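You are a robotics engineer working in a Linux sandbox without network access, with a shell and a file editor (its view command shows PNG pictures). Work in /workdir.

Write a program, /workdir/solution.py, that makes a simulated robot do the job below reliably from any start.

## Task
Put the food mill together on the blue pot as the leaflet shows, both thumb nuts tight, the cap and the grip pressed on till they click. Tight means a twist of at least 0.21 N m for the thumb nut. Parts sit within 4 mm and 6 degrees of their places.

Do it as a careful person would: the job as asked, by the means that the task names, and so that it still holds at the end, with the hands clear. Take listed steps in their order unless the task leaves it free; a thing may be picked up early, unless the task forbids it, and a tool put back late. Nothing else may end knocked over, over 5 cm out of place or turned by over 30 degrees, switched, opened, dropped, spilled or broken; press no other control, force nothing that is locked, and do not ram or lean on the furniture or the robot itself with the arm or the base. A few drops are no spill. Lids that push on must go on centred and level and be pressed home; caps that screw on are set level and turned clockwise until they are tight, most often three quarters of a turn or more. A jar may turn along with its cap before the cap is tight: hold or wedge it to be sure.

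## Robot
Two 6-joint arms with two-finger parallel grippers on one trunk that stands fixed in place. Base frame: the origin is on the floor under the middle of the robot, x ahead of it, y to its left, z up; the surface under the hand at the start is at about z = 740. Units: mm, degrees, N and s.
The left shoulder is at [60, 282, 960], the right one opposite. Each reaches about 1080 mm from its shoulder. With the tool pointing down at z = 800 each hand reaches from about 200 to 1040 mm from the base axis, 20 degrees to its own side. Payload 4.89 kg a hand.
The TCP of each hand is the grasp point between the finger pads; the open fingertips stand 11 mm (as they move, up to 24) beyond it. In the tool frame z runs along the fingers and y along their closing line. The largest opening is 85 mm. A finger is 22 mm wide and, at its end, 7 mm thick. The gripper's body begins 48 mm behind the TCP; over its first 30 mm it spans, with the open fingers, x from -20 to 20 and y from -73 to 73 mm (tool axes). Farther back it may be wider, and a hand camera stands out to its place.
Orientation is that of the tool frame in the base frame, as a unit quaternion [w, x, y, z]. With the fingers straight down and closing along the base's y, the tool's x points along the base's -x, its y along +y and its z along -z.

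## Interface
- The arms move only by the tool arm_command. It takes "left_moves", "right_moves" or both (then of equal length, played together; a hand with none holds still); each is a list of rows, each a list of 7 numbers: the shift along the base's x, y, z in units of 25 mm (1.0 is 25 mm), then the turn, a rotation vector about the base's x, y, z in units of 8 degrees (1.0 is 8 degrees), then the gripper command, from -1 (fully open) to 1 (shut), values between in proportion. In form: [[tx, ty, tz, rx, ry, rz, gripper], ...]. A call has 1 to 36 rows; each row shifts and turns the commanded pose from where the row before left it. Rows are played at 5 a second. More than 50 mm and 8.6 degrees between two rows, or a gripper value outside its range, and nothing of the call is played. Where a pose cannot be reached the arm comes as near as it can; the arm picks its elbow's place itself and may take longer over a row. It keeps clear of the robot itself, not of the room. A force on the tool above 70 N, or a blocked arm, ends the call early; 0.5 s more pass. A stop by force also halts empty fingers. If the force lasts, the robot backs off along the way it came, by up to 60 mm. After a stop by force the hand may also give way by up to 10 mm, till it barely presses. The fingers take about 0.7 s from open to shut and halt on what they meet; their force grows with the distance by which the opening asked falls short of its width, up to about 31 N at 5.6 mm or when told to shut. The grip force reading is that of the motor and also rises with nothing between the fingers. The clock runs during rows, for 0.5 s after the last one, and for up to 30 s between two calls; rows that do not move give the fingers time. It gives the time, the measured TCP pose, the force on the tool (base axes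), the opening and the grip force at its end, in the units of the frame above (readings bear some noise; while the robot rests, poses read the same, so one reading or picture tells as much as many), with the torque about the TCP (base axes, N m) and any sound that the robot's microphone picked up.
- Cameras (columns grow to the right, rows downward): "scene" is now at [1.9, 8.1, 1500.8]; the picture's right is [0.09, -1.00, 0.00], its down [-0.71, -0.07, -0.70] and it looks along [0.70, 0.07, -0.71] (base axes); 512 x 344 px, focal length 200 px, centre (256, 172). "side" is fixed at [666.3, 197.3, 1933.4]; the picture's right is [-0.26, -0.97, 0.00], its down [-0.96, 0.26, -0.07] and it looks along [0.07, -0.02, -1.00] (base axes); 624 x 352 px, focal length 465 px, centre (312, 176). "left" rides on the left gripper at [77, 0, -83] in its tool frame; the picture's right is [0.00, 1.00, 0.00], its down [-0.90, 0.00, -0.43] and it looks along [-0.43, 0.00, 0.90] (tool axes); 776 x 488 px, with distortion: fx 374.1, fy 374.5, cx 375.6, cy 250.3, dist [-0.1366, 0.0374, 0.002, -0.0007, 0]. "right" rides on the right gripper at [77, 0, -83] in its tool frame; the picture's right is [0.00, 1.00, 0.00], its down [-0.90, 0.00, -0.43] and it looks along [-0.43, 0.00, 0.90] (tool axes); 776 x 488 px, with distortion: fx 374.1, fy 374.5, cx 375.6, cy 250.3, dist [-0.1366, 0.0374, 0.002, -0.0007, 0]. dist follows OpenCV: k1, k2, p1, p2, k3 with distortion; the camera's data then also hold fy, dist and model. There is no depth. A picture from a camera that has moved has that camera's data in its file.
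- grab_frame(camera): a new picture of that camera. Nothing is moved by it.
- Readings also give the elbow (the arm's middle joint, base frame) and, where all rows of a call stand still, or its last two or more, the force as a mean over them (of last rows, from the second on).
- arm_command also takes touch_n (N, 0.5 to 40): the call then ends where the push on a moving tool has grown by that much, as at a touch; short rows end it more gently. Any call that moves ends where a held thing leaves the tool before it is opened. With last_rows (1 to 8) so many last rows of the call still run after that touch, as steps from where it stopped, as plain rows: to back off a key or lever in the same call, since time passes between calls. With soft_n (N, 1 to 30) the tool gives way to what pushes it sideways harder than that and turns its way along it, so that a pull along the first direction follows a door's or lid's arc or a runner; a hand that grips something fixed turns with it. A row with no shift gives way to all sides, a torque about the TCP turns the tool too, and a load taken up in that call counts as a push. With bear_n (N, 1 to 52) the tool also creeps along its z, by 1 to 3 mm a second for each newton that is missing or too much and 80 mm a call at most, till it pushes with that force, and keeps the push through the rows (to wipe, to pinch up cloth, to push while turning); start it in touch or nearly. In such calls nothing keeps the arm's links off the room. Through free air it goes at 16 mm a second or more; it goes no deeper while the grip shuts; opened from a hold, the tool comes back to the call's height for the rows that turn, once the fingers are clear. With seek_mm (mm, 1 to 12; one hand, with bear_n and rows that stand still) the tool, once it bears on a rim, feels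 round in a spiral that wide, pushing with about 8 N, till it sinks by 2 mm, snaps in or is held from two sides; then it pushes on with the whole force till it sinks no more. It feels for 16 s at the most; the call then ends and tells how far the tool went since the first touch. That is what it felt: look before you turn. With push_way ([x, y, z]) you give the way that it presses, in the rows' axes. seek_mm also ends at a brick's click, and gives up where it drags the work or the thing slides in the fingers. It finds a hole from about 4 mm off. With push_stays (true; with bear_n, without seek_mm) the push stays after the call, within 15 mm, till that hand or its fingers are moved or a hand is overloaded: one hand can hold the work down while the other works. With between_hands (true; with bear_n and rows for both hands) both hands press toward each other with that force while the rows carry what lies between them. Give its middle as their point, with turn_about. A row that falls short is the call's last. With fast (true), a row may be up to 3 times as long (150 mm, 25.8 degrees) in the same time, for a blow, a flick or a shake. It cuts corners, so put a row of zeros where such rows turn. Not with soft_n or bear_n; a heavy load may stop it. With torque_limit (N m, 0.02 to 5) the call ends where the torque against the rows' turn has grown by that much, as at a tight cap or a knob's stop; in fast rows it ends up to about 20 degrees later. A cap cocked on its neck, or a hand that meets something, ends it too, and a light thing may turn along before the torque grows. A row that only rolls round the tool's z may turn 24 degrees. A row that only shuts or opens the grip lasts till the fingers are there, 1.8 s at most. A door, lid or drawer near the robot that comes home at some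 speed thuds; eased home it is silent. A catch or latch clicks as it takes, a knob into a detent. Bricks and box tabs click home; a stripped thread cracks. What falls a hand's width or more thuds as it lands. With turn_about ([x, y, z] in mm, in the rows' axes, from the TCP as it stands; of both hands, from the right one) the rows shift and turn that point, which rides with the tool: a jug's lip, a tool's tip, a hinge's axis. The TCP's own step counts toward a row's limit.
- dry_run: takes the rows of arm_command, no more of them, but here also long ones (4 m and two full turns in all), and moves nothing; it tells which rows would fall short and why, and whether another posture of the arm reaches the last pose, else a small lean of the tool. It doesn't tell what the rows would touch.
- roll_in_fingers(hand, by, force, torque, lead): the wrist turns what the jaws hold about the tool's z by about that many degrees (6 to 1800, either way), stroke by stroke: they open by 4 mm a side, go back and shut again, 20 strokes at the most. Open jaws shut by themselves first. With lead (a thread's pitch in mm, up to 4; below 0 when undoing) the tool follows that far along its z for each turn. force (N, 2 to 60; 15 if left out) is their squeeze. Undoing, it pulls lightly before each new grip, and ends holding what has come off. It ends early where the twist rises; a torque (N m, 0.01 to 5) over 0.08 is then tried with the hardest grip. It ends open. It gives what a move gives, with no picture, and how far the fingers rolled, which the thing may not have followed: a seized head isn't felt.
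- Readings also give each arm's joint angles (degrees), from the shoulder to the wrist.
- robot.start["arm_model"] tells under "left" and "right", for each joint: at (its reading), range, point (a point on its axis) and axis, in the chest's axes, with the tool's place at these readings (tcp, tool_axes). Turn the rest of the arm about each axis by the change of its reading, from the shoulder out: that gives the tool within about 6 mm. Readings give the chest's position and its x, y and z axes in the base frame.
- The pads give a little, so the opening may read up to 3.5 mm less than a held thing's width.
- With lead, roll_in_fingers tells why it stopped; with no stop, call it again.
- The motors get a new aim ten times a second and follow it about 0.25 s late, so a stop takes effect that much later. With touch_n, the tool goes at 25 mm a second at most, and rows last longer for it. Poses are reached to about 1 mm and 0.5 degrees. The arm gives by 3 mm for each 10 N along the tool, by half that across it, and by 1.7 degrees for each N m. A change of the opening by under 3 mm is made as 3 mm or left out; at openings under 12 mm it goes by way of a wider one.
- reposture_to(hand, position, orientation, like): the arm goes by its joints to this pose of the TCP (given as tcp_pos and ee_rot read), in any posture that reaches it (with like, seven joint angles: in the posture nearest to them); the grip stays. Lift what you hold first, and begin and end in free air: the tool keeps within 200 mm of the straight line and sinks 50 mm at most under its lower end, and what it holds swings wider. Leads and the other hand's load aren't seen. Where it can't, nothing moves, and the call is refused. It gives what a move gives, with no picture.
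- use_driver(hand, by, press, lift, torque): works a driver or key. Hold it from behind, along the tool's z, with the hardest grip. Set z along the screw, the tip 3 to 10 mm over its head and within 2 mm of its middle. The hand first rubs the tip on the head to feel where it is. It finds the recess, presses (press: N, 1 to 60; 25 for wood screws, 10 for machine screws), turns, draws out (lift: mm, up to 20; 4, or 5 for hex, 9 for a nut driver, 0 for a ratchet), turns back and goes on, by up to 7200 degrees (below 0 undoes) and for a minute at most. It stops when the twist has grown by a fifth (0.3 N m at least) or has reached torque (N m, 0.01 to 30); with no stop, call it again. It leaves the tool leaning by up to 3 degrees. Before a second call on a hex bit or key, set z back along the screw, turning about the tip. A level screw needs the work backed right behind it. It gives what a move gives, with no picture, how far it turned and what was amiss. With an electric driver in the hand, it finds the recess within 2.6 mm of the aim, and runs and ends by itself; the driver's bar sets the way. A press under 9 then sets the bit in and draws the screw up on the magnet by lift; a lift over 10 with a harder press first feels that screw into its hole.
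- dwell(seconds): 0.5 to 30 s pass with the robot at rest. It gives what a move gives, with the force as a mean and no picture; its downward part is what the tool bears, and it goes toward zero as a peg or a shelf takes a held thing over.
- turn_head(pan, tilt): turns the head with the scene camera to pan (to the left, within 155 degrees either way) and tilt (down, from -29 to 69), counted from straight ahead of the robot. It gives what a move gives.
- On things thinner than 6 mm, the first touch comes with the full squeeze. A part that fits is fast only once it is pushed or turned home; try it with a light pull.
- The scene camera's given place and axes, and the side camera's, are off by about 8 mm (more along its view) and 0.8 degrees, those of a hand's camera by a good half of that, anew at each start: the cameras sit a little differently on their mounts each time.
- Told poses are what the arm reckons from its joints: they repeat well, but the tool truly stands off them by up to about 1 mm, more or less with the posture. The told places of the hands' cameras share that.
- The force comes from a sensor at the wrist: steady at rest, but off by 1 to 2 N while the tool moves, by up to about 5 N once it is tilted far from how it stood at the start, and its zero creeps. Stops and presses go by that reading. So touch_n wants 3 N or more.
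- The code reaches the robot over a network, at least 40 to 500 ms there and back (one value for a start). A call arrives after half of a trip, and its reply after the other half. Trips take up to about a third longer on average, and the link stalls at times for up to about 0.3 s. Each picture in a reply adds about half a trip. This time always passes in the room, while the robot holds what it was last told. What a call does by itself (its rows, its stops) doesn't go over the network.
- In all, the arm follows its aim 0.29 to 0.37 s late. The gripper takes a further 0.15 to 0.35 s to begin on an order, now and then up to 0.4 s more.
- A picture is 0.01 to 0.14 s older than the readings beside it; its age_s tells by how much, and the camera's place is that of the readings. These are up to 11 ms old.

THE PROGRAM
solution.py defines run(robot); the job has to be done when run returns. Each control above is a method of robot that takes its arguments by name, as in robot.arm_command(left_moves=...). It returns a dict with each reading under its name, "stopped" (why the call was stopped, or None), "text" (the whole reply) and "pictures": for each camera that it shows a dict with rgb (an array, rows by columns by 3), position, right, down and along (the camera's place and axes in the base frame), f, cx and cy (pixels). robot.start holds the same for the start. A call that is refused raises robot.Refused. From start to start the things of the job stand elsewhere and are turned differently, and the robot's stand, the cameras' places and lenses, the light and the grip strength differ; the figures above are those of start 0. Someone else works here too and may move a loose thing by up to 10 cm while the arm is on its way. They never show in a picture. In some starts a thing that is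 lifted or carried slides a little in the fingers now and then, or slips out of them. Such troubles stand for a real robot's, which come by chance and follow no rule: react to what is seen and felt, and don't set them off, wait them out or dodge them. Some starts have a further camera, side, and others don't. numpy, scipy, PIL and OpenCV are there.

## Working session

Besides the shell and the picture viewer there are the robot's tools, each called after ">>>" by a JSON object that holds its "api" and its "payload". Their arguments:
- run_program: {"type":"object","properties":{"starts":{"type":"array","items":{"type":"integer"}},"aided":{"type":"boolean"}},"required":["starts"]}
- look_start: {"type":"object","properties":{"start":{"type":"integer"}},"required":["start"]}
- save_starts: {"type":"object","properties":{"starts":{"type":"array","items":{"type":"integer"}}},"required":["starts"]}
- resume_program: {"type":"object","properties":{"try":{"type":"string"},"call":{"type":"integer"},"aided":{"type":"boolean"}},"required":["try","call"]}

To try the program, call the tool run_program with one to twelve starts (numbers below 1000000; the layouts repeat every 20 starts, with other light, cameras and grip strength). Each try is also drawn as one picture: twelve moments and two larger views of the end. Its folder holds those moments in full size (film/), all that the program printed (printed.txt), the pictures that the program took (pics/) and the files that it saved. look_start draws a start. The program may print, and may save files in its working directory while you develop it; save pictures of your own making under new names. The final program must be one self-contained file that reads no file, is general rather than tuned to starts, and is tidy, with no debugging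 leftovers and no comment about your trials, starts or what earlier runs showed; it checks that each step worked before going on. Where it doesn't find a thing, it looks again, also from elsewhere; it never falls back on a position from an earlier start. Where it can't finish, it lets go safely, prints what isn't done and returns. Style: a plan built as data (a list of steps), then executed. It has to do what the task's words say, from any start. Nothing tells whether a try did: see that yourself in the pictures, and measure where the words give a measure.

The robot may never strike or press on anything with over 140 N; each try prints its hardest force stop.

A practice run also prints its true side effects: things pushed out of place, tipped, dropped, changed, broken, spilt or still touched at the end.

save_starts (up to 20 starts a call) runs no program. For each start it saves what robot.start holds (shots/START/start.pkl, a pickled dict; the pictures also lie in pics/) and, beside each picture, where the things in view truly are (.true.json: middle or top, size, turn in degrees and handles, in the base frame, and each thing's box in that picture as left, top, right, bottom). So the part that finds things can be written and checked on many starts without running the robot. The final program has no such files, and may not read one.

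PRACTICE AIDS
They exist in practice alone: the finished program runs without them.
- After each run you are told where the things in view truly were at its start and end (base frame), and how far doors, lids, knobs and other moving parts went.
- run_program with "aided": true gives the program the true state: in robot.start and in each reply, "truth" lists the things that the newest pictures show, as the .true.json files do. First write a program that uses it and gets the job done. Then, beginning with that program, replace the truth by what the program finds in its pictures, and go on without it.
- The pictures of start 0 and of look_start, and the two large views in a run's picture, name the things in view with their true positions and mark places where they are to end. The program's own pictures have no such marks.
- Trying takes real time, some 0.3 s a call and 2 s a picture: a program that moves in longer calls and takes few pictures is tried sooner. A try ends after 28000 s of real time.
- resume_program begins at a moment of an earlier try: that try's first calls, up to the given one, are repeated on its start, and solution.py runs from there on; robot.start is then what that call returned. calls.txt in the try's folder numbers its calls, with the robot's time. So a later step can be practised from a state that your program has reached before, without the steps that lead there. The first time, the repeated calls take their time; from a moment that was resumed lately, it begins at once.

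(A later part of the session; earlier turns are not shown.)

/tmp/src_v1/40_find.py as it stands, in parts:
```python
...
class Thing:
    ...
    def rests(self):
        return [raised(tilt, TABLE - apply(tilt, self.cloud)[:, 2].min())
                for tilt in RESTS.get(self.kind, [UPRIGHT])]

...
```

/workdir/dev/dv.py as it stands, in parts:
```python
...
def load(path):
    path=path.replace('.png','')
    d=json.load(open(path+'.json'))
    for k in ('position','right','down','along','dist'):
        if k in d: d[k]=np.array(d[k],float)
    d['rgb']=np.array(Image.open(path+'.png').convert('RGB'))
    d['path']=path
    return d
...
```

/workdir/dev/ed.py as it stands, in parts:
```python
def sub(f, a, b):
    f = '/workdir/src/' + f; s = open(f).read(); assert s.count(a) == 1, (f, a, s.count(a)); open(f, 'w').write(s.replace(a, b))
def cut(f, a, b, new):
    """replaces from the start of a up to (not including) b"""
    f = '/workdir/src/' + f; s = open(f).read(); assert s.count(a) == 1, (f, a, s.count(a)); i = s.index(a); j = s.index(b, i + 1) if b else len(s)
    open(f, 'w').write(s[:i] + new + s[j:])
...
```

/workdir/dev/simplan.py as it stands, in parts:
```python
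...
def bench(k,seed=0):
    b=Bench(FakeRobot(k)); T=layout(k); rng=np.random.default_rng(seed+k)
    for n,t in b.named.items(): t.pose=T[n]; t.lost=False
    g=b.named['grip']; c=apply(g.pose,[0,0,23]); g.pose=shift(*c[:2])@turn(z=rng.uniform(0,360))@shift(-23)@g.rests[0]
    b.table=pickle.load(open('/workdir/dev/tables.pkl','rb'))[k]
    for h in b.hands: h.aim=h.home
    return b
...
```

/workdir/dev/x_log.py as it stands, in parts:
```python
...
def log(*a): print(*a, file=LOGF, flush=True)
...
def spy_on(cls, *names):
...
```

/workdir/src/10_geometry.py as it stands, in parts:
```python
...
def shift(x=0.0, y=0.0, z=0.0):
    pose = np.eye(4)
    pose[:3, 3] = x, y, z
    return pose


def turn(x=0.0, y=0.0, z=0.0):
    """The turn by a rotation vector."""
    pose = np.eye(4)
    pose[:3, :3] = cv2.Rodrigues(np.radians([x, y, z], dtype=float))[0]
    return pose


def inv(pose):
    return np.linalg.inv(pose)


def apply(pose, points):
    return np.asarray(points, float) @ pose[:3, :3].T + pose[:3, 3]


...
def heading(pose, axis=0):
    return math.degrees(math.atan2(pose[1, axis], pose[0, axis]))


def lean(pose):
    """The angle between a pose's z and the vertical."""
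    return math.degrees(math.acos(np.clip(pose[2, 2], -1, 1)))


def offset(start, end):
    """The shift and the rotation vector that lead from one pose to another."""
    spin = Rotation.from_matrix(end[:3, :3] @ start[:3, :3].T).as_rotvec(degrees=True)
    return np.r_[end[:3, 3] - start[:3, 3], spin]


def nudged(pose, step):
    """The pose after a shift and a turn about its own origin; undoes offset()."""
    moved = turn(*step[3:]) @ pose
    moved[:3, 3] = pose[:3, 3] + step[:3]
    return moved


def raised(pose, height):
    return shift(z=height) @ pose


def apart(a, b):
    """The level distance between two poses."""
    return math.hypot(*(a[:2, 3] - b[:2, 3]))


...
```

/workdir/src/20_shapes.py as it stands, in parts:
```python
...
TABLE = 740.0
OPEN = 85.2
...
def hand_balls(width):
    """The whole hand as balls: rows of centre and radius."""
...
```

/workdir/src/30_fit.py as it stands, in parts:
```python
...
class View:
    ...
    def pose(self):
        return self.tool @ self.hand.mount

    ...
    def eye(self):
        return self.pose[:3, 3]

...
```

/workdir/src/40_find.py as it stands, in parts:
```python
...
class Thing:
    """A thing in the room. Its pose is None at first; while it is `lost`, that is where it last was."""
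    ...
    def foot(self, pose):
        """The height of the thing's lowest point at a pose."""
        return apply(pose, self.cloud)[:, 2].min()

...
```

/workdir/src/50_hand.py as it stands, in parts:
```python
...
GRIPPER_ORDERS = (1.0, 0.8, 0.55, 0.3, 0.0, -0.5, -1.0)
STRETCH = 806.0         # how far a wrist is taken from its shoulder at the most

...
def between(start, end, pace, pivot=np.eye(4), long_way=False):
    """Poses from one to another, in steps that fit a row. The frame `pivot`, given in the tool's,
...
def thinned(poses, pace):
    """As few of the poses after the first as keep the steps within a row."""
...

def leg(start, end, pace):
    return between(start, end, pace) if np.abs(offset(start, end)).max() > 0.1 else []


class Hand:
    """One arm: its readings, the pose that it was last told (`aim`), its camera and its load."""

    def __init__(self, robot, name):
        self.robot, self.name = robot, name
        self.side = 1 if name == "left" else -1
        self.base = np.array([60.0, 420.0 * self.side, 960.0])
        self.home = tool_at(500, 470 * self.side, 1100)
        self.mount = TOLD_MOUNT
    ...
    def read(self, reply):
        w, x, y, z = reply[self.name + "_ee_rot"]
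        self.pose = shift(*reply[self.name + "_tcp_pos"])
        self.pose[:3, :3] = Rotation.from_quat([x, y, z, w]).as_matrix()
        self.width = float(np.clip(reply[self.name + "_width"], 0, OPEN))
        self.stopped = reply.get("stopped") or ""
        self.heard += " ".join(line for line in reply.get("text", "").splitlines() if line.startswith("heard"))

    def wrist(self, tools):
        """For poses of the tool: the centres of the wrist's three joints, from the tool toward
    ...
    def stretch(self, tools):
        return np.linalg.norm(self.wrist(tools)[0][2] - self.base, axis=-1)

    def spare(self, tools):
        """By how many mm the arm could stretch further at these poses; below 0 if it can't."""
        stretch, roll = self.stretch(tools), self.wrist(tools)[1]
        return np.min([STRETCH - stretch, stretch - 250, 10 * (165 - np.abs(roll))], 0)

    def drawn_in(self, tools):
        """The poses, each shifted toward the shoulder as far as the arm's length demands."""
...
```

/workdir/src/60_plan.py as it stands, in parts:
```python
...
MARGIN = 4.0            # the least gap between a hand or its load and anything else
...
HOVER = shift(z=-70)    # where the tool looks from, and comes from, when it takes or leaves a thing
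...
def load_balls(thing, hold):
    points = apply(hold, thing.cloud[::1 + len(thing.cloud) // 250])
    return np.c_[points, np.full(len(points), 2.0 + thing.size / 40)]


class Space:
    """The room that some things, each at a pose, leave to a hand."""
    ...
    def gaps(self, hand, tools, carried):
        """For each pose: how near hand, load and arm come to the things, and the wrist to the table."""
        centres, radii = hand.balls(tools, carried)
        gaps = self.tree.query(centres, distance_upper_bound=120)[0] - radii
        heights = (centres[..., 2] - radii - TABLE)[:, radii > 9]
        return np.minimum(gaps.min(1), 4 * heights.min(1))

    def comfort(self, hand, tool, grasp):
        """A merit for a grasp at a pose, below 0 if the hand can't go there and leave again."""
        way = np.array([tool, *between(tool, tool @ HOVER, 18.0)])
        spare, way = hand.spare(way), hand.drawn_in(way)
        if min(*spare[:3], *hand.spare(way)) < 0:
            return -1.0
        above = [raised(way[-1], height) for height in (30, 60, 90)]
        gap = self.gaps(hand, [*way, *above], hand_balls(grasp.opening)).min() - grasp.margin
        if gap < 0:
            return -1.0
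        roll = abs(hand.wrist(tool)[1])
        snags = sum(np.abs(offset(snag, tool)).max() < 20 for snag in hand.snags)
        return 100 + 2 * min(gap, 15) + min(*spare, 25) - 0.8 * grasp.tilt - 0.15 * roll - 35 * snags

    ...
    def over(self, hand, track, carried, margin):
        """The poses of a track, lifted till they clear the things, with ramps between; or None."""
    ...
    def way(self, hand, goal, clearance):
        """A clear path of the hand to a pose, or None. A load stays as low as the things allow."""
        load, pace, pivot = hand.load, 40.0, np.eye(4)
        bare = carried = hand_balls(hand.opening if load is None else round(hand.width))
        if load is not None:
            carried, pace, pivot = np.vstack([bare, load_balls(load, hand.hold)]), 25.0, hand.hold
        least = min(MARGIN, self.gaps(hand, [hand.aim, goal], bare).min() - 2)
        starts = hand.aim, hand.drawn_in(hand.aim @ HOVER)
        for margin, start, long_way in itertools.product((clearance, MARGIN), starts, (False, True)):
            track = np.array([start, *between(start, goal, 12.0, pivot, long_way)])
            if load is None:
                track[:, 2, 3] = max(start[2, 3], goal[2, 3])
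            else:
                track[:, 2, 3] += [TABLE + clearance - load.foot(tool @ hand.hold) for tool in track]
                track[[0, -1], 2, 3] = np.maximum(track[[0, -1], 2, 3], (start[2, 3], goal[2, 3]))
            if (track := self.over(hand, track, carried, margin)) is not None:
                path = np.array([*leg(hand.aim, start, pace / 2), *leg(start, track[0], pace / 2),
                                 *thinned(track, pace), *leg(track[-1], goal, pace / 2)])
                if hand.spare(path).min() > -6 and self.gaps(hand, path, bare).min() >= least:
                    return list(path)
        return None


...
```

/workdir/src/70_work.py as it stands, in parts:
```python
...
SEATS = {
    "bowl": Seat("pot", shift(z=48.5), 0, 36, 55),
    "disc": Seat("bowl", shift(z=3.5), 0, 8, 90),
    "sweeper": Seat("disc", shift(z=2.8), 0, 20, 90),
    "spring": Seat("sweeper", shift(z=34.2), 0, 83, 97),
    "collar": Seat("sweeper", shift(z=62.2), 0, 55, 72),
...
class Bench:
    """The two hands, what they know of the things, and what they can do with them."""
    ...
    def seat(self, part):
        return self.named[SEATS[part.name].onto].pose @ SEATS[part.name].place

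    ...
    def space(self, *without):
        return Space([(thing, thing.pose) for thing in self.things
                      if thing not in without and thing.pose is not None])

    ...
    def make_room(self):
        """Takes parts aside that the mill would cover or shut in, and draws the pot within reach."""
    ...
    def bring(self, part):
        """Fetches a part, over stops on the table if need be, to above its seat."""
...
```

```bash
cd /workdir; cat dev/simplan.py; echo ------; cat dev/x_log.py; echo ------; cat dev/x_run.py; echo -----; cat dev/mk.py dev/build.sh dev/ev.sh dev/sec.sh; echo -----; cat dev/rl.py dev/bk.py dev/ed.py
```

```text
# offline planning test on the 20 layouts, with truth
exec(open('/workdir/dev/ld.py').read())
import time
class FakeRobot:
    def __init__(s,k): s.start=pickle.load(open(f'/workdir/shots/{k}/start.pkl','rb'))
def layout(k):
    T={}
    for f in glob.glob(f'/workdir/shots/{k}/pics/*.true.json'):
        for t in json.load(open(f))['things']:
            n=NAMES.get(t['name'])
            if n is None: continue
            P=true_pose(t)
            if n=='nut': n='first nut' if 'first nut' not in T or apart(T['first nut'],P)<5 else 'second nut'
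            if n=='pot' and heading(P)>0: P=P@turn(z=180)
            T[n]=P
    for f in RECS+RECS7:
        if int(f.split('start')[1].split('/')[0])%20==k: T['leaflet']=pickle.load(open(f.replace('rec.pkl','det.pkl'),'rb'))[1]['leaflet']
    return T
def bench(k,seed=0):
    b=Bench(FakeRobot(k)); T=layout(k); rng=np.random.default_rng(seed+k)
    for n,t in b.named.items(): t.pose=T[n]; t.lost=False
    g=b.named['grip']; c=apply(g.pose,[0,0,23]); g.pose=shift(*c[:2])@turn(z=rng.uniform(0,360))@shift(-23)@g.rests[0]
    b.table=pickle.load(open('/workdir/dev/tables.pkl','rb'))[k]
    for h in b.hands: h.aim=h.home
    return b
def fake(b,out):
    """Replaces the robot by bookkeeping."""
    def play(self,poses,opening=None,**o):
        self.opening=self.opening if opening is None else opening
        path=[self.aim,*poses]
        for p,q in zip(path,path[1:]):
            d=offset(p,q); assert np.linalg.norm(d[:3])<50 and np.linalg.norm(d[3:])<8.6,d
        if self.spare(np.array(poses)).min()<-7: out.append('REACH%.0f'%self.spare(np.array(poses)).min())
        self.aim=self.pose=poses[-1]; self.width=self.opening or self.w
    Hand.play=play; Hand.look=lambda s:None
    Bench.confirm=lambda *a:None; Bench.look_for=lambda s,t:setattr(t,'lost',False); Bench.look_at_load=lambda *a:None
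    def take(self,thing,hand,grasp):
        hand.w=grasp.width; out.append(thing.name[:3]+':'+hand.name[0].upper()+('%.0f'%grasp.tilt if grasp.tilt>1 else '')); TAKE(self,thing,hand,grasp)
    Bench.close_on=take
TAKE=Bench.close_on
if __name__=='__main__':
  for k in eval(sys.argv[1]):
    b=bench(k,int(sys.argv[2]) if len(sys.argv)>2 else 0); out=[f'{k}:']; fake(b,out); t0=time.time(); p0=b.named['pot'].pose
    try: b.make_room()
    except Setback as e: out.append('FAIL '+str(e))
    d=offset(p0,b.named['pot'].pose); out.append('[%.0f %.0f %.0f]'%(d[0],d[1],d[5]))
    for name in SEATS:
        t=b.named[name]; t1=time.time()
        if len(sys.argv)>3 and len(t.rests)>1:
            r=t.rests[min(int(sys.argv[3]),len(t.rests)-1)]; c=apply(t.pose,t.middle); P=turn(z=np.random.default_rng(k).uniform(0,360))@r; t.pose=shift(*(c-apply(P,t.middle))[:2])@P
        try:
            b.bring(t); b.left.move(b.seat(t)@inv(b.left.hold)); t.pose=b.seat(t); b.let_go(b.left)
        except Setback as e:
            out.append('FAIL:'+name+('' if 'no way to bring' in str(e) else ' '+str(e))); t.pose=b.planned(b.pot.pose)[name]
            for h in b.hands: h.load=None; h.aim=h.home
        b.mill.append(t)
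        try: b.circle(b.left,b.pot.pose,(-55,55),70)
        except Setback as e: out.append('INSP '+str(e))
        try:
            if t.kind=='nut': b.reach_for(t,b.left,b.best_grasp(t)); b.back_off(b.left)
            if name=='second nut': b.drag(b.named['bar'],shift(2,2),2.0)
            if name=='crank': t.pose=b.settled(t)
        except Setback as e: out.append('X '+str(e))
        if time.time()-t1>8: out.append('(%ds)'%(time.time()-t1))
    print(' '.join(out),'%ds'%(time.time()-t0),flush=True)
------


# ---- dev harness
import pickle, time, os, traceback, re
np.set_printoptions(precision=1, suppress=True, linewidth=220)
LOGF = open('log.txt', 'w'); TRUTHF = open('truth.pkl', 'wb')
def log(*a): print(*a, file=LOGF, flush=True)
SHORT = {'blue enamel pot': 'pot', 'food mill bowl': 'bowl', 'sieve disc': 'disc', 'spiral sweeper': 'sweeper', 'coil spring': 'spring', 'white collar': 'collar',
         'cross bar': 'bar', 'red crank': 'crank', 'thumb nut': 'nut', 'wooden grip': 'grip', 'red cap': 'cap', 'leaflet': 'leaflet'}
def pp(P): return '(%.1f %.1f %.1f y%.1f l%.1f)' % (*P[:3, 3], heading(P), lean(P)) if P is not None else 'None'
class Spy:
    def __init__(s, robot): s.r = robot; s.n = 0; s.start = robot.start; s.Refused = robot.Refused; s.truth = []; s.about = None; s.last = {}; s.handled = set()
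    def __getattr__(s, name):
        def call(**kw):
            try: o = getattr(s.r, name)(**kw)
            except s.r.Refused as e: s.n += 1; log(s.n, 'REFUSED', name, e); raise
            s.n += 1
            if name == 'grab_frame':
                s.truth = o.get('truth', []); pickle.dump((s.n, s.truth), TRUTHF); TRUTHF.flush()
                for t in s.truth:
                    n = SHORT.get(t['name'], t['name']); c = np.array(t['centre']); old = s.last.setdefault(n, [])
                    if n != s.about and n not in s.handled and len(old) >= 1 + (n == 'nut') and min(np.linalg.norm(c - x) for x in old) > 8: log('   MOVED', n, old[-1], c, 't', t['tilt'])
                    if not old or min(np.linalg.norm(c - x) for x in old) > 1: old.append(c); s.handled.discard(n) if n != s.about else 0
                log(s.n, 'look', kw['camera'], ' '.join('%s%s y%s t%s' % (SHORT.get(t['name']), t['centre'], t['yaw'], t['tilt']) for t in s.truth if s.about and SHORT.get(t['name']) == s.about))
                return o
            h = kw.get('hand') or ('left' if 'left_moves' in kw else 'right')
            rows = np.array(kw.get(h + '_moves', np.zeros((1, 7)))); opts = {k: v for k, v in kw.items() if not k.endswith('_moves') and k != 'hand'}
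            said = [l for l in o['text'].split('\n') if not l.startswith(('left_', 'right_', 'time_s', 'chest', 'head', 'truth', 'stops so far')) and l.strip() and 'joints allow' not in l]
            said = [re.sub(r'; the commanded pose.*| \((left|right) hand\)', '', l).replace('the force on the tool changed by as much as was asked', 'TOUCH').replace('stopped in row', 'row') for l in said]
            log(s.n, 't%.0f' % o['time_s'], name if name != 'arm_command' else '', h[0], len(rows), str(np.round(rows[:, :3].sum(0) * 25).astype(int)).replace('  ', ' '), ' '.join('%s=%s' % i for i in opts.items()), '->', np.array(o[h + '_tcp_pos']), 'F', np.array(o[h + '_wrist_force']),
                'T', ' '.join('%.2f' % x for x in o[h + '_wrist_torque']), 'w', o[h + '_width'], '|'.join(said)[:420])
            return o
        return call
_fit = fit
def fit(solids, pose, views, slack, screens=(), about=None):
    out, sup = _fit(solids, pose, views, slack, screens, about)
    if len(views) <= 3 and VERBOSE:
        name = next((k for k, v in SHAPES.items() if v is solids), '?')
        log('    fit', name, pp(out), 'moved', offset(pose, out), 'sup %.2f' % sup)
    return out, sup
VERBOSE = True
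def spy_on(cls, *names):
    for name in names:
        def wrapper(self, *a, _f=getattr(cls, name), _n=name, **k):
            t = next((x.name if isinstance(x, Thing) else x for x in a if isinstance(x, (Thing, str))), None)
            if t is not None: self.robot.about = t.split()[-1]
            if _n in ('take', 'drag'): self.robot.handled.add(self.robot.about)
            g = next((x for x in a if isinstance(x, Grasp)), None)
            if _n in TOP: save(self, _n + (t or ''))
            log('==', _n, t or '', 'tilt %.0f' % g.tilt if g else ''); t0 = time.process_time()
            try: r = _f(self, *a, **k)
            except Setback as e:
                if not hasattr(e, 'seen'): log('== SETBACK in', _n, ':', e); e.seen = 1
                raise
            if r is not None and not isinstance(r, list): log('==', _n, '->', pp(r) if np.shape(r) == (4, 4) else r)
            if _n in ('look_for', 'survey'): log('== found', {x.name: pp(x.pose) for x in self.things if t in (None, x.name)}, 'cpu %.0f' % (time.process_time() - t0))
            return r
        setattr(cls, name, wrapper)
TOP = ('make_room', 'place', 'tighten', 'press', 'true_up', 'turn_straight', 'recover', 'lower')
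def state(b):
    return dict(poses={t.name: t.pose for t in b.things}, lost=[t.name for t in b.things if t.lost], mill=[t.name for t in b.mill], table=b.table,
                hands={h.name: (h.mount, h.aim, h.opening, h.load and h.load.name, h.hold) for h in b.hands})
def save(b, tag):
    pickle.dump(state(b), open('ck_%s_%d.pkl' % (tag.replace(' ', ''), b.robot.n), 'wb'))
def restore(b, f):
    d = pickle.loads(f[1]); b.robot.n = f[0]
    for t in b.things: t.pose = d['poses'][t.name]; t.lost = t.name in d.get('lost', [])
    b.ready = True; b.mill = [b.named[n] for n in d['mill']]; b.table = d['table']
    for h in b.hands:
        h.mount, h.aim, h.opening, load, h.hold = d['hands'][h.name]; h.load = load and b.named[load]
_find = Chart.find
def quiet_find(self, wanted, things, every_rest=False):
    global VERBOSE
    VERBOSE = False; _s = Thing.sighting; seen = []
    def sighting(t, *a, **k):
        r = _s(t, *a, **k); seen.append((r[0], t.name, r[1])); return r
    Thing.sighting = sighting
    try: _find(self, wanted, things, every_rest)
    finally: VERBOSE = True; Thing.sighting = _s
    if len(wanted) == 1: log('    sightings', *['%.2f%s' % (m, pp(p)) for m, n, p in sorted(seen, key=lambda x: -x[0])[:3]])
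Chart.find = quiet_find
_tint = Thing.tint
def tint(self, *a):
    r = _tint(self, *a); t = np.array(TINTS.get(self.kind, STEEL)); m = (r - t) / ([0.06, 0.06, 0.3] + 0.25 * np.abs(t))
    if VERBOSE: log('    tint', self.kind, '%.2f %.2f %.2f' % tuple(r), 'factor %.2f' % math.exp(-.5 * m @ m))
    return r
Thing.tint = tint
spy_on(Bench, 'survey', 'make_room', 'take', 'set_down', 'drag', 'look_for', 'line_up', 'lower', 'place', 'tighten', 'press', 'true_up', 'turn_straight', 'sits', 'recover', 'look_over', 'reach_for')
------

STATE = %s
FROM, TO = None, None
def prepare(b): pass
#HOOK
def run(robot):
    b = Bench(Spy(robot)); plan = PLAN
    try:
        if STATE:
            restore(b, STATE); prepare(b)
            for h in b.hands: h.aim = h.pose
        for step in PLAN[PLAN.index(FROM) if FROM else 0:PLAN.index(TO) if TO else None]:
            if trouble := carry_out(b, *step):
                log('#### FAILED', step, trouble); print('FAILED', step, trouble); carry_out(b, 'recover'); carry_out(b, 'stand_clear'); break
        else: log('#### DONE'); save(b, 'end')
    except Exception:
        log(traceback.format_exc()); print('CRASH')
-----
# usage: mk.py [checkpoint.pkl ['hook code']] -> solution.py = src + harness (+ embedded checkpoint)
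import sys, glob, pickle, ast
t = open('/workdir/dev/x_run.py').read()
ck = sys.argv[1] if len(sys.argv) > 1 and sys.argv[1] != '-' else None
t = t.replace('STATE = %s', 'STATE = %r' % (ck and (int(ck.split('_')[-1][:-4]), open(ck, 'rb').read()),))
if len(sys.argv) > 2: t = t.replace('#HOOK', sys.argv[2])
s = ''.join(open(f).read() for f in sorted(glob.glob('/workdir/src/*.py'))) + open('/workdir/dev/x_log.py').read() + t
ast.parse(s); open('/workdir/solution.py', 'w').write(s); print(s.count('\n'), 'lines')
#!/bin/bash
# usage: dev/build.sh [extra files]  -> solution.py
cd /workdir && cat src/*.py "$@" > solution.py && python3 -c "import ast;ast.parse(open('solution.py').read())" && wc -l solution.py
#!/bin/bash
# events of a batch: dev/ev.sh 016
for f in runs/$1_*/log.txt; do echo -n "$(basename $(dirname $f)): "; grep -E "^== (take|set_down|drag|lower|tighten|press|true_up|turn_straight|look_over|look_for [a-z ]+ $|SETBACK)|^####|MOVED|Traceback|seek_mm|limit|REFUSED" $f | sed -E 's/first nut/n1/g; s/second nut/n2/g; s/== take ([a-z12]{2,3})[a-z]* tilt 0/\1/; s/== take ([a-z12]{2,3})[a-z]* tilt ([0-9]+)/\1\2/; s/== set_down.*/v/; s/== lower.*/L/; s/== drag.*/drag/; s/== tighten.*/T/; s/== press.*/P/; s/== true_up.*/U/; s/== turn_straight.*/S/; s/== look_over.*/O/; s/== look_for.*/?/; s/== SETBACK in [a-z_]+ : (the )?(.*)/[\2]/; s/ +MOVED ([a-z]+).*/(M \1)/; s/.*seek_mm.*/seek/; s/.*limit.*/FORCE/; s/slipped out of the fingers/SLIP/; s/is not where it was/GONE/' | tr '\n' ' ' | cut -c1-${2:-600}; echo; done
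#!/bin/bash
# dev/sec.sh run pattern before count [cols] [nth]
f=$(ls -d runs/$1*)/log.txt; n=$(grep -n "$2" $f | sed -n "${6:-1}p" | cut -d: -f1); tail -n +$((n-$3)) $f | head -$4 | sed -E 's/ T [-0-9. ]+ w/ w/; s/  +/ /g; s/\[ /[/g' | cut -c1-${5:-150}
-----
# load the looks of a run: R = Run('runs/015_start1005'); R.view(call); R.state(call)
exec(open('/workdir/dev/ld.py').read())
import re
class Run:
    def __init__(s, d):
        s.d = d if d.startswith('/') else '/workdir/' + d
        pics = [f for f in sorted(glob.glob(s.d + '/pics/*.png'), key=lambda f: int(os.path.basename(f).split('_')[0])) if not os.path.basename(f).startswith('000')]
        s.cks = sorted(glob.glob(s.d + '/ck_*.pkl'), key=lambda f: int(f.split('_')[-1][:-4]))
        ck = pickle.load(open(s.cks[-1], 'rb')); s.H = {h: FH(h, ck['hands'][h][0]) for h in ('left', 'right')}
        w = {'l': 85.2, 'r': 85.2}; s.looks = {}; s.tag = {}; tag = ''
        for l in open(s.d + '/log.txt'):
            if l.startswith('== ') and '->' not in l: tag = l[3:].strip()
            if m := re.match(r'\d+ t\d+ \S* ([lr]) .* w ([0-9.]+)', l): w[m[1]] = float(m[2])
            if m := re.match(r'(\d+) look (\w)', l): s.looks[int(m[1])] = (pics[len(s.looks)], w[m[2]]); s.tag[int(m[1])] = tag
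        s.truth = {}
        if os.path.exists(s.d + '/truth.pkl'):
            f = open(s.d + '/truth.pkl', 'rb')
            try:
                while True: n, t = pickle.load(f); s.truth[n] = t
            except EOFError: pass
    def view(s, n):
        f, w = s.looks[n]; return View(dv.load(f), s.H[f.split('_')[-1][:-4]], min(w, 85.2))
    def state(s, n):
        return pickle.load(open(next(f for f in s.cks + s.cks[-1:] if int(f.split('_')[-1][:-4]) >= n or f is s.cks[-1]), 'rb'))
def save_im(ims, name='/workdir/pics/m.png', cols=2):
    h = max(i.shape[0] for i in ims); w = max(i.shape[1] for i in ims); W = np.zeros((h * ((len(ims) + cols - 1) // cols), w * cols, 3), np.uint8)
    for k, i in enumerate(ims): W[k // cols * h:k // cols * h + i.shape[0], k % cols * w:k % cols * w + i.shape[1]] = i
    cv2.imwrite(name, W[..., ::-1])
# an offline Bench from a checkpoint: b = bench_at(ck)
exec(open('/workdir/dev/rl.py').read())
class NoRobot:
    start = {h + k: v for h in ('left', 'right') for k, v in (('_ee_rot', [0, 0, 1, 0]), ('_tcp_pos', [500, 0, 1100]), ('_width', 85))}
    class Refused(Exception): pass
def bench_at(f):
    b = Bench(NoRobot()); d = pickle.load(open(f, 'rb')) if isinstance(f, str) else f
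    for t in b.things: t.pose = d['poses'][t.name]; t.lost = t.name in d.get('lost', [])
    b.ready = True; b.mill = [b.named[n] for n in d['mill']]; b.table = d['table']
    for h in b.hands:
        h.mount, h.aim, h.opening, load, h.hold = d['hands'][h.name]; h.load = load and b.named[load]; h.pose = h.aim
    return b
def pp(P): return '(%.1f %.1f %.1f y%.1f l%.1f)' % (*P[:3, 3], heading(P), lean(P)) if P is not None else 'None'
np.set_printoptions(precision=1, suppress=True, linewidth=200)
def sub(f, a, b):
    f = '/workdir/src/' + f; s = open(f).read(); assert s.count(a) == 1, (f, a, s.count(a)); open(f, 'w').write(s.replace(a, b))
def cut(f, a, b, new):
    """replaces from the start of a up to (not including) b"""
    f = '/workdir/src/' + f; s = open(f).read(); assert s.count(a) == 1, (f, a, s.count(a)); i = s.index(a); j = s.index(b, i + 1) if b else len(s)
    open(f, 'w').write(s[:i] + new + s[j:])
W = '70_work.py'
```

```bash
cd /workdir; export OMP_NUM_THREADS=1 OPENBLAS_NUM_THREADS=1; cp -r src /tmp/src_v4; python3 - <<'E'
s=open('dev/simplan.py').read()
s=s.replace("Bench.look_for=lambda s,t:setattr(t,'lost',False)","Bench.look_for=settle")
s=s.replace("def fake(b,out):","""def settle(b,t):
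    t.lost=False
    if len(t.rests)>1:
        r=max(t.rests,key=lambda rest:rest[2,:3]@t.pose[2,:3]); P=turn(z=heading(t.pose@inv(r)))@r
        t.pose=shift(*(apply(t.pose,t.middle)-apply(P,t.middle))[:2])@P
def fake(b,out):""")
s=s.replace("""        except Setback as e:
            out.append('FAIL:'""","""        except Setback as e:
            if os.environ.get('TB'): import traceback; traceback.print_exc(); pickle.dump(dict(poses={t.name:t.pose for t in b.things},mill=[t.name for t in b.mill],table=b.table,hands={h.name:(h.mount,h.aim,h.opening,h.load and h.load.name,h.hold) for h in b.hands}),open('/tmp/fail.pkl','wb'))
            out.append('FAIL:'""")
s=s.replace("import time","import time,os")
open('dev/simplan.py','w').write(s)
E
(timeout 550 python3 dev/simplan.py 'range(5,7)' 1 1 > /tmp/a1.txt 2>&1 &) ; TB=1 timeout 550 python3 dev/simplan.py 'range(5,7)' 1 2 2>&1 | cut -c1-400; cat /tmp/a1.txt
```

```text
Traceback (most recent call last):
  File "/workdir/dev/simplan.py", line 57, in <module>
    b.bring(t); b.left.move(b.seat(t)@inv(b.left.hold)); t.pose=b.seat(t); b.let_go(b.left)
    ~~~~~~~^^^
  File "<string>", line 1742, in bring
  File "<string>", line 1598, in take
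  File "/workdir/dev/simplan.py", line 43, in take
    hand.w=grasp.width; out.append(thing.name[:3]+':'+hand.name[0].upper()+('%.0f'%grasp.tilt if grasp.tilt>1 else '')); TAKE(self,thing,hand,grasp)
                                                                                                                         ~~~~^^^^^^^^^^^^^^^^^^^^^^^
  File "<string>", line 1592, in close_on
  File "<string>", line 1582, in reach_for
  File "<string>", line 1561, in travel
  File "<string>", line 1566, in go
Setback: no clear way
5: [0 0 0] bow:L dis:L swe:R swe:R70 swe:L spr:L65 spr:L col:L col:R45 col:L bar:L bar:R bar:L (23s) fir:L55 fir:L FAIL:first nut no clear way X no hold on the first nut sec:L45 sec:L bar:L cra:R45 cra:L gri:R51 gri:R69 gri:L cap:R45 cap:R65 cap:L (37s) 91s
Traceback (most recent call last):
  File "/workdir/dev/simplan.py", line 57, in <module>
    b.bring(t); b.left.move(b.seat(t)@inv(b.left.hold)); t.pose=b.seat(t); b.let_go(b.left)
    ~~~~~~~^^^
  File "<string>", line 1739, in bring
  File "<string>", line 1622, in ferry
  File "<string>", line 1615, in set_down
  File "<string>", line 1561, in travel
  File "<string>", line 1566, in go
Setback: no clear way
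6: spr:R fir:R pot:L [-20 10 -10] bow:L dis:R dis:L swe:R70 swe:L spr:L65 spr:L col:L45 col:L bar:R bar:R bar:R25 bar:L (15s) fir:R45 fir:L sec:L45 sec:L bar:L cra:R45 cra:L gri:R61 FAIL:grip no clear way cap:R45 cap:L45 cap:L 46s
5: [0 0 0] bow:L dis:L swe:R swe:R70 swe:L spr:L65 spr:L col:L col:R45 col:L bar:R bar:L fir:L55 fir:R45 fir:L sec:L45 sec:R45 sec:L bar:L (31s) cra:R45 cra:L gri:L cap:R45 cap:L 61s
6: spr:R fir:R pot:L [-20 10 -10] bow:L dis:R dis:L swe:R70 swe:L spr:L65 spr:L col:L45 col:L bar:R bar:R bar:L (11s) fir:L45 fir:R45 fir:L sec:R45 sec:L45 sec:L bar:L cra:R45 cra:L gri:R gri:L cap:R45 cap:L 43s
```

```bash
cd /workdir; export OMP_NUM_THREADS=1 OPENBLAS_NUM_THREADS=1; cat > /tmp/t.py <<'E'
exec(open('/workdir/dev/simplan.py').read().split("if __name__")[0])
def pp(P): return '(%.1f %.1f %.1f y%.1f l%.1f)' % (*P[:3, 3], heading(P), lean(P))
np.set_printoptions(precision=1, suppress=True, linewidth=200)
_way=Space.way
def way(self,hand,goal,clearance):
    r=_way(self,hand,goal,clearance)
    if r is None:
        print('NOWAY',hand.name,hand.load and hand.load.name,pp(hand.aim),pp(goal),'spare',hand.spare(np.array([hand.aim,goal])),'roll',hand.wrist(np.array([hand.aim,goal]))[1])
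        load, pace, pivot = hand.load, 40.0, np.eye(4)
        bare = carried = hand_balls(hand.opening if load is None else round(hand.width))
        if load is not None:
            carried, pace, pivot = np.vstack([bare, load_balls(load, hand.hold)]), 25.0, hand.hold
        least = min(MARGIN, self.gaps(hand, [hand.aim, goal], bare).min() - 2); print('least',least)
        starts = hand.aim, hand.drawn_in(hand.aim @ HOVER)
        for margin, start, long_way in itertools.product((clearance,), starts, (False, True)):
            track = np.array([start, *between(start, goal, 12.0, pivot, long_way)])
            if load is None: track[:, 2, 3] = max(start[2, 3], goal[2, 3])
            else:
                track[:, 2, 3] += [TABLE + clearance - load.foot(tool @ hand.hold) for tool in track]
                track[[0, -1], 2, 3] = np.maximum(track[[0, -1], 2, 3], (start[2, 3], goal[2, 3]))
            if (track := self.over(hand, track, carried, margin)) is not None:
                path = np.array([*leg(hand.aim, start, pace / 2), *leg(start, track[0], pace / 2), *thinned(track, pace), *leg(track[-1], goal, pace / 2)])
                k=hand.spare(path).argmin()
                print(long_way,'spare',hand.spare(path).min(),k,len(path),'stretch',hand.stretch(path)[k],'roll',hand.wrist(path)[1][k],'gap',self.gaps(hand, path, bare).min())
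            else: print('no track')
    return r
Space.way=way
for k,name in ((5,'first nut'),(6,'grip')):
    b=bench(k,1); out=[]; fake(b,out); b.make_room()
    for n in SEATS:
        t=b.named[n]
        if n==name:
            r=t.rests[2]; c=apply(t.pose,t.middle); P=turn(z=np.random.default_rng(k).uniform(0,360))@r; t.pose=shift(*(c-apply(P,t.middle))[:2])@P
            try: b.bring(t)
            except Setback as e: print(e)
            print(out); break
        t.pose=b.seat(t); b.mill.append(t)
E
python3 /tmp/t.py
```

```text
NOWAY left None (580.6 486.0 799.6 y-0.0 l125.0) (650.1 486.0 835.7 y-165.0 l180.0) spare [  4.4 242.7] roll [-157.6    4.4]
least 4.0
False spare -7.120255772597886 1 24 stretch 242.8797442274021 roll -157.63670146192155 gap 56.14301401906855
True spare -141.9242814050608 4 28 stretch 271.6110708966985 roll 179.19242814050608 gap 56.11996700931668
False spare -73.39471121231 3 27 stretch 176.60528878769 roll -151.49764834896152 gap 59.337459404135124
True spare -133.50041873468655 6 31 stretch 216.23745857108972 roll -178.35004187346865 gap 59.337459404135124
no clear way
['fir:L55', 'fir:L']
NOWAY right grip (728.2 -326.1 767.4 y-166.3 l145.0) (645.8 85.9 785.0 y-60.0 l118.7) spare [188.7  65.8] roll [-18.1 -59.2]
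least 4.0
False spare 60.72001281247299 23 33 stretch 745.279987187527 roll -59.157067884998746 gap -11.414979466033019
True spare -120.51016479546803 32 56 stretch 520.0284668476746 roll -177.0510164795468 gap -11.414979466032978
False spare 60.72001281247299 29 39 stretch 745.279987187527 roll -59.15706788499873 gap -11.414979466032978
True spare -137.4410120370078 36 61 stretch 507.300539368168 roll 178.74410120370078 gap -11.414979466032978
no clear way
['spr:R', 'fir:R', 'pot:L', 'gri:R61']
```

```bash
cd /workdir; export OMP_NUM_THREADS=1 OPENBLAS_NUM_THREADS=1; sed -i "s/itertools.product((clearance,), starts, (False, True))/itertools.product((clearance,MARGIN), starts, (False,))/; s/'gap',self.gaps(hand, path, bare).min())/'gap',self.gaps(hand, path, bare).round(), path[:,2,3].round())/; s/((5,'first nut'),(6,'grip'))/((6,'grip'),)/" /tmp/t.py; python3 /tmp/t.py
```

```text
NOWAY right grip (728.2 -326.1 767.4 y-166.3 l145.0) (645.8 85.9 785.0 y-60.0 l118.7) spare [188.7  65.8] roll [-18.1 -59.2]
least 4.0
False spare 60.72001281247299 23 33 stretch 745.279987187527 roll -59.157067884998746 gap [165. 209. 221. 229. 238. 248. 257. 265. 271. 272. 268. 263. 257. 249.  77.  51.  24.  23.  25.  22.  25.  25.  24.  25.  16.   6.  -3. -10.  -9. -11.  -2.   9.  11.] [778. 789. 790. 791. 791. 792. 793. 794. 795. 795. 795. 795. 795. 794. 794. 793. 798. 822. 839. 850. 854. 865. 876. 887. 876. 864. 853. 842. 830. 819. 808. 796. 785.]
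False spare 60.72001281247299 29 39 stretch 745.279987187527 roll -59.15706788499873 gap [159. 198. 236. 274. 312. 351. 260. 225. 232. 243. 252. 260. 267. 272. 271. 267. 262. 255. 247.  80.  48.  24.  25.  23.  25.  25.  24.  27.  24.  25.  16.   6.  -3. -10.  -9. -11.  -2.   9.  11.] [777. 787. 796. 806. 815. 825. 801. 790. 791. 792. 793. 794. 794. 795. 795. 795. 795. 795. 794. 793. 793. 798. 822. 833. 844. 849. 860. 870. 876. 887. 876. 864. 853. 842. 830. 819. 808. 796. 785.]
False spare 63.06650515839169 25 33 stretch 742.9334948416083 roll -59.157067884998746 gap [165. 209. 221. 229. 238. 248. 257. 265. 271. 272. 268. 263. 257. 249.  77.  51.  19.   7.   6.   5.   5.   6.   5.   6.   8.   6.  -3. -10.  -9. -11.  -2.   9.  11.] [778. 789. 790. 791. 791. 792. 793. 794. 795. 795. 795. 795. 795. 794. 794. 793. 792. 792. 809. 821. 819. 824. 836. 846. 858. 864. 853. 842. 830. 819. 808. 796. 785.]
False spare 63.0690166555803 30 38 stretch 742.9309833444197 roll -59.15706788499873 gap [159. 198. 236. 274. 312. 351. 260. 225. 232. 243. 252. 260. 267. 272. 271. 267. 262. 255. 247.  80.  48.  20.   6.   4.   4.   5.   4.   6.   6.   8.   6.  -3. -10.  -9. -11.  -2.   9.  11.] [777. 787. 796. 806. 815. 825. 801. 790. 791. 792. 793. 794. 794. 795. 795. 795. 795. 795. 794. 793. 793. 792. 797. 790. 800. 818. 830. 835. 846. 858. 864. 853. 842. 830. 819. 808. 796. 785.]
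no clear way
['spr:R', 'fir:R', 'pot:L', 'gri:R61']
```

```bash
cd /workdir; export OMP_NUM_THREADS=1 OPENBLAS_NUM_THREADS=1; cat > /tmp/e.py <<'E'
exec(open('/workdir/dev/ed.py').read())
P='60_plan.py'
cut(P,'        starts = hand.aim, hand.drawn_in','                if hand.spare(path).min() > -6','''        starts, ends = ((pose, hand.drawn_in(pose @ HOVER)) for pose in (hand.aim, goal))
        for end, margin, start, long_way in itertools.product(ends, (clearance, MARGIN), starts, (False, True)):
            track = np.array([start, *between(start, end, 12.0, pivot, long_way)])
            if load is None:
                track[:, 2, 3] = max(start[2, 3], end[2, 3])
            else:
                track[:, 2, 3] += [TABLE + clearance - load.foot(tool @ hand.hold) for tool in track]
                track[[0, -1], 2, 3] = np.maximum(track[[0, -1], 2, 3], (start[2, 3], end[2, 3]))
            if (track := self.over(hand, track, carried, margin)) is not None:
                path = np.array([*legs(pace / 2, hand.aim, start, track[0]), *thinned(track, pace),
                                 *legs(pace / 2, track[-1], end, goal)])
''')
sub(P,'''        if min(*spare[:3], *hand.spare(way)) < 0:''','''        if min(*spare[:3], *hand.spare(way)) < 0 or hand.stretch(way).min() < FOLD + 60:''')
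H='50_hand.py'
cut(H,'def leg(start','class Hand','''def legs(pace, *corners):
    return [pose for start, end in zip(corners, corners[1:]) if np.abs(offset(start, end)).max() > 0.1
            for pose in between(start, end, pace)]


''')
sub(H,'STRETCH = 806.0         # how far a wrist is taken from its shoulder at the most','FOLD, STRETCH = 250.0, 806.0    # how near to its shoulder a wrist is taken, and how far from it')
sub(H,'stretch - 250','stretch - FOLD')
E
python3 /tmp/e.py; grep -n "leg(" src/*.py; (timeout 3000 python3 dev/simplan.py 'range(0,20)' 1 > /tmp/a0.txt 2>&1 &) ; timeout 570 python3 dev/simplan.py 'range(5,12)' 1 2 2>&1 | cut -c1-400
```

```text
5: [0 0 0] bow:L dis:L swe:R swe:R70 swe:L spr:L65 spr:L col:L col:R45 col:L bar:L bar:R bar:L (23s) fir:L55 fir:L sec:L45 sec:L bar:L cra:R45 cra:L gri:R51 gri:R69 gri:L cap:R45 cap:R65 cap:L (22s) 71s
6: spr:R fir:R pot:L [-20 10 -10] bow:L dis:R dis:L swe:R70 swe:L spr:L65 spr:L col:L45 col:L bar:R bar:R bar:R25 bar:L (15s) fir:R45 fir:L sec:L45 sec:L bar:L cra:R45 cra:L gri:R61 gri:L49 gri:L cap:R45 cap:L45 cap:L 46s
7: spr:L fir:L [0 0 0] bow:L dis:L swe:R70 swe:L spr:L65 spr:L col:L col:L45 col:L bar:R bar:R bar:R bar:L (14s) fir:R45 fir:L sec:R55 sec:L bar:L cra:R55 cra:L gri:R51 gri:R69 gri:L cap:L45 cap:L45 cap:L (11s) 51s
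8: dis:R35 col:L fir:L gri:R59 pot:L [-30 20 -20] bow:L dis:L swe:R70 swe:L spr:L15 spr:R65 spr:L col:L45 col:L bar:L bar:R bar:R bar:L (8s) fir:L45 fir:L sec:L45 sec:L bar:L cra:R45 cra:L gri:R45 gri:L (31s) cap:R45 cap:L45 cap:L 73s
9: col:L fir:L cap:L [0 0 0] bow:L dis:L swe:R swe:R70 swe:L spr:L65 spr:L col:R45 col:L bar:L bar:L bar:L (9s) fir:L fir:R45 fir:L sec:R45 sec:L bar:L cra:R65 cra:L gri:R45 gri:L (54s) cap:R45 cap:L (20s) 109s
10: spr:L [0 0 0] bow:L dis:L swe:R swe:R70 swe:L spr:L25 spr:L65 spr:L col:L col:R45 col:L bar:L bar:L bar:L (26s) fir:L fir:L45 fir:L (22s) sec:L45 sec:L bar:L cra:R45 cra:L gri:R61 gri:L69 gri:L cap:R55 cap:R65 cap:L 79s
11: spr:L col:L [0 0 0] bow:L dis:L15 dis:L swe:R swe:R70 swe:L spr:L15 spr:R65 spr:L col:L55 col:L bar:R bar:R bar:L (16s) fir:L55 fir:L sec:R sec:L45 sec:L bar:L cra:L45 cra:L gri:R45 gri:L (55s) cap:L45 cap:L65 cap:L 101s
```

```bash
cd /workdir; cat /tmp/a0.txt | cut -c1-260; ps aux | grep simplan | grep -v grep | wc -l
```

```text
0: fir:L [0 0 0] bow:L dis:L swe:R swe:L spr:L col:L bar:L fir:L sec:L bar:L cra:L gri:L45 gri:L cap:L 22s
1: [0 0 0] bow:L dis:R dis:L swe:R swe:L spr:L col:L bar:L fir:L sec:L bar:L cra:L gri:R45 gri:L cap:L 22s
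2: col:L [0 0 0] bow:L dis:L15 dis:L swe:R swe:L spr:L col:L bar:L fir:L sec:L bar:L cra:L gri:R45 gri:L cap:L 24s
3: sec:L cra:L [0 0 0] bow:L dis:R dis:L swe:R swe:L spr:L col:L bar:L fir:L sec:L bar:L cra:L gri:R45 gri:L cap:L 24s
4: dis:R15 spr:L fir:L pot:L [-10 0 -10] bow:L dis:L swe:R swe:L spr:L col:L bar:L fir:L sec:L bar:L cra:L gri:R49 gri:L cap:L 23s
5: [0 0 0] bow:L dis:L swe:R swe:L spr:L col:L bar:L fir:L sec:L bar:L cra:L gri:R45 gri:L cap:L 15s
6: spr:R fir:R pot:L [-20 10 -10] bow:L dis:R dis:L swe:R swe:L spr:L col:L bar:R bar:L fir:L sec:L bar:L cra:L gri:R45 gri:L cap:L 21s
7: spr:L fir:L [0 0 0] bow:L dis:L swe:R35 swe:L spr:L col:L bar:L fir:L sec:L bar:L cra:L gri:L15 gri:R69 gri:L cap:L 27s
8: dis:R35 col:L fir:L gri:R59 pot:L [-30 20 -20] bow:L dis:L swe:R35 swe:L spr:L col:L bar:L fir:L sec:L bar:L cra:L gri:L cap:R cap:L 31s
9: col:L fir:L cap:L [0 0 0] bow:L dis:L swe:R swe:L spr:L col:L bar:L fir:L sec:L bar:L cra:L gri:R25 gri:R69 gri:L cap:L 26s
10: spr:L [0 0 0] bow:L dis:L swe:R swe:L spr:L col:L bar:L fir:L sec:L bar:L cra:L gri:L45 gri:L cap:L 19s
11: spr:L col:L [0 0 0] bow:L dis:L15 dis:L swe:R35 swe:L spr:L col:L bar:L fir:L sec:L bar:L cra:L gri:L69 gri:L cap:L 23s
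12: dis:R15 fir:L [0 0 0] bow:L dis:L swe:R swe:L spr:L col:L bar:L fir:L sec:L bar:L cra:L gri:L49 gri:L cap:L 21s
13: [0 0 0] bow:L dis:L swe:R swe:L spr:L col:L bar:L fir:L sec:L bar:L cra:L gri:R45 gri:L cap:L 20s
14: [0 0 0] bow:L dis:L swe:R swe:L (8s) spr:L col:L bar:L fir:L sec:L bar:L cra:L gri:L45 gri:L cap:L35 cap:L 28s
15: fir:L [0 0 0] bow:L dis:R dis:L swe:R swe:L spr:L col:L bar:R bar:L fir:L sec:L bar:L cra:L gri:L45 gri:L cap:L 24s
16: [0 0 0] bow:L dis:R dis:L swe:R swe:L spr:L col:L bar:L fir:L sec:L bar:L cra:L gri:R45 gri:L cap:L 22s
17: dis:L25 fir:L gri:L49 cap:L pot:L [-30 10 -10] bow:L dis:L swe:R swe:L spr:L col:L bar:R bar:L fir:L sec:L bar:L cra:L gri:L cap:L 31s
18: dis:L35 spr:L pot:L [-40 10 -20] bow:L dis:L swe:R35 swe:L spr:L col:L bar:R15 bar:L fir:L sec:L bar:L cra:R cra:L gri:L45 gri:L cap:L 22s
19: fir:L gri:L45 [0 0 0] bow:L dis:L swe:R swe:L (8s) spr:L col:L bar:L fir:L sec:L bar:L cra:L gri:L cap:L 26s
0
```

```bash
cd /workdir; for f in runs/01[2-7]_*/log.txt; do grep -H "left the tool" $f | sed -E 's/runs\///; s/\/log.txt//; s/ F \[.* w / w /; s/  +/ /g' | cut -c1-190; done; grep -c "== take" runs/01[67]_*/log.txt | awk -F: '{s+=$2} END{print s, "takes"}'
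```

```text
015_start1001:93 t226 l 25 [ 17 272 75] -> [ 773.5 -65.4 1005. ] w 0.0 heard: thud|row 5: the held thing left the tool
015_start1004:307 t1052 l 27 [194 166 119] -> [695.9 23.6 960.3] w 0.0 row 6: the held thing left the tool
015_start1005:36 t92 l 5 [-21 -11 66] -> [870.4 563.5 885.5] w 0.0 row 5: the held thing left the tool
015_start1008:61 t159 r 11 [ 0 0 -53] touch_n=5 -> [792.5 -25.7 846.5] w 0.0 row 1: the held thing left the tool
015_start1008:77 t202 l 8 [ 8 18 -10] -> [735.7 90.4 837.2] w 0.0 row 7: the held thing left the tool
015_start1008:93 t240 r 16 [-46 56 31] -> [720.8 79.2 848.7] w 0.0 row 15: the held thing left the tool
016_start1012:35 t107 l 6 [-74 0 22] -> [656.2 276.4 793.1] w 0.0 row 5: the held thing left the tool
017_start1021:88 t260 l 20 [ 14 251 145] -> [797.4 -3.7 948.6] w 0.0 row 8: the held thing left the tool
017_start1021:254 t999 l 20 [189 155 188] -> [681.4 91.4 830.6] w 0.0 row 8: the held thing left the tool
017_start1022:241 t961 l 28 [10 27 42] -> [ 669.4 -203.6 811.3] w 0.0 row 14: the held thing left the tool
017_start1025:25 t70 l 25 [ -93 -402 104] -> [859. 441.4 852.5] w 0.0 row 9: the held thing left the tool
370 takes
```

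```bash
cd /workdir; python3 - <<'E'
s=open('dev/x_log.py').read()
s=s.replace("'recover', 'look_over', 'reach_for')","'recover', 'look_over', 'reach_for', 'examine', 'look_into', 'rescue', 'put_aside', 'find_mill')")
s=s.replace("""spy_on(Bench, 'survey'""","""def quiet(name):
    def wrapper(self, thing, *a, _f=getattr(Bench, name)):
        global VERBOSE
        _s = Thing.sighting; seen = []
        def sighting(t, *a, **k):
            global VERBOSE
            VERBOSE = False; r = _s(t, *a, **k); VERBOSE = True; seen.append(r); return r
        Thing.sighting = sighting
        try: _f(self, thing, *a)
        finally: VERBOSE = True; Thing.sighting = _s
        log('    ' + name, *['%.2f%s' % (m, pp(p)) for m, p in sorted(seen, key=lambda x: -x[0])[:4]])
    setattr(Bench, name, wrapper)
quiet('examine'); quiet('look_into')
spy_on(Bench, 'survey'""")
s=s.replace("TOP = ('make_room',","TOP = ('look_for', 'put_aside', 'make_room',")
open('dev/x_log.py','w').write(s)
E
cat > dev/x_chaos.py <<'E'
# fault injection for testing the recovery code (practice only): the fingers are opened on the way
import zlib
_play = Hand.play; DROPS = {}
def chaos_setup(robot, n_table, n_mill):
    rng = np.random.default_rng(zlib.crc32(robot.start['pictures']['left']['rgb'].tobytes()))
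    names = list(rng.permutation(['disc', 'sweeper', 'spring', 'collar', 'bar', 'first nut', 'crank', 'grip', 'cap', 'bowl', 'second nut']))
    for k, n in enumerate(names[:n_table + n_mill]): DROPS[str(n)] = ('table' if k < n_table else 'mill', np.random.default_rng(rng.integers(1 << 30)))
    log('CHAOS', {k: v[0] for k, v in DROPS.items()})
def chaos_play(self, poses, opening=None, **options):
    load = self.load
    if load is None or options or len(poses) < 9 or load.name not in DROPS: return _play(self, poses, opening, **options)
    mode, rng = DROPS[load.name]; pot = BENCH.pot.pose
    d = np.array([apart(p @ self.hold, pot) for p in poses])
    ok = [k for k in range(3, len(poses)) if (d[k] > 130 + load.size * .5 and k < 16 if mode == 'table' else 25 < d[k] < 110)]
    if not ok: return _play(self, poses, opening, **options)
    del DROPS[load.name]; k = int(rng.choice(ok)); _play(self, poses[:k + 1])
    if mode == 'table' and load.kind not in ('bowl',) and rng.random() < 0.7:
        a = rng.uniform(0, 6.283); t = rng.uniform(15, 40) * (0.5 if load.kind == 'bar' else 1)
        goal = self.drawn_in(nudged(self.aim, np.array([0, 0, rng.uniform(25, 60), t * math.cos(a), t * math.sin(a), 0])))
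        up = self.drawn_in(raised(self.aim, goal[2, 3] - self.aim[2, 3]))
        way = np.array([*between(self.aim, up, 20), *between(up, goal, 20)])
        if self.spare(way).min() > -6 and BENCH.space(load).gaps(self, way, np.vstack([hand_balls(round(self.width)), load_balls(load, self.hold)])).min() > 5: _play(self, list(way))
    log('== INJECTED drop of', load.name, mode, pp(self.aim @ self.hold))
    _play(self, [self.aim] * 4, min(self.width + 25, OPEN)); _play(self, [self.aim] * 4, 0.0)
Hand.play = chaos_play
_init = Bench.__init__
def chaos_init(self, robot):
    global BENCH
    _init(self, robot); BENCH = self; chaos_setup(robot, *CHAOS)
Bench.__init__ = chaos_init
E
sed -i 's/|SETBACK)|/|SETBACK|INJECTED|rescue|look_into)|/; s#s/== set_down.\*/v/;#s/== set_down.*/v/; s/== INJECTED drop of ([a-z0-9]+) ([a-z]+).*/<\\2>/; s/== rescue.*/RESC/; s/== look_into.*/INTO/;#' dev/ev.sh
python3 dev/mk.py - "$(cat dev/x_chaos.py; echo; echo 'CHAOS = (4, 0)')"
```

```text
2067 lines
```

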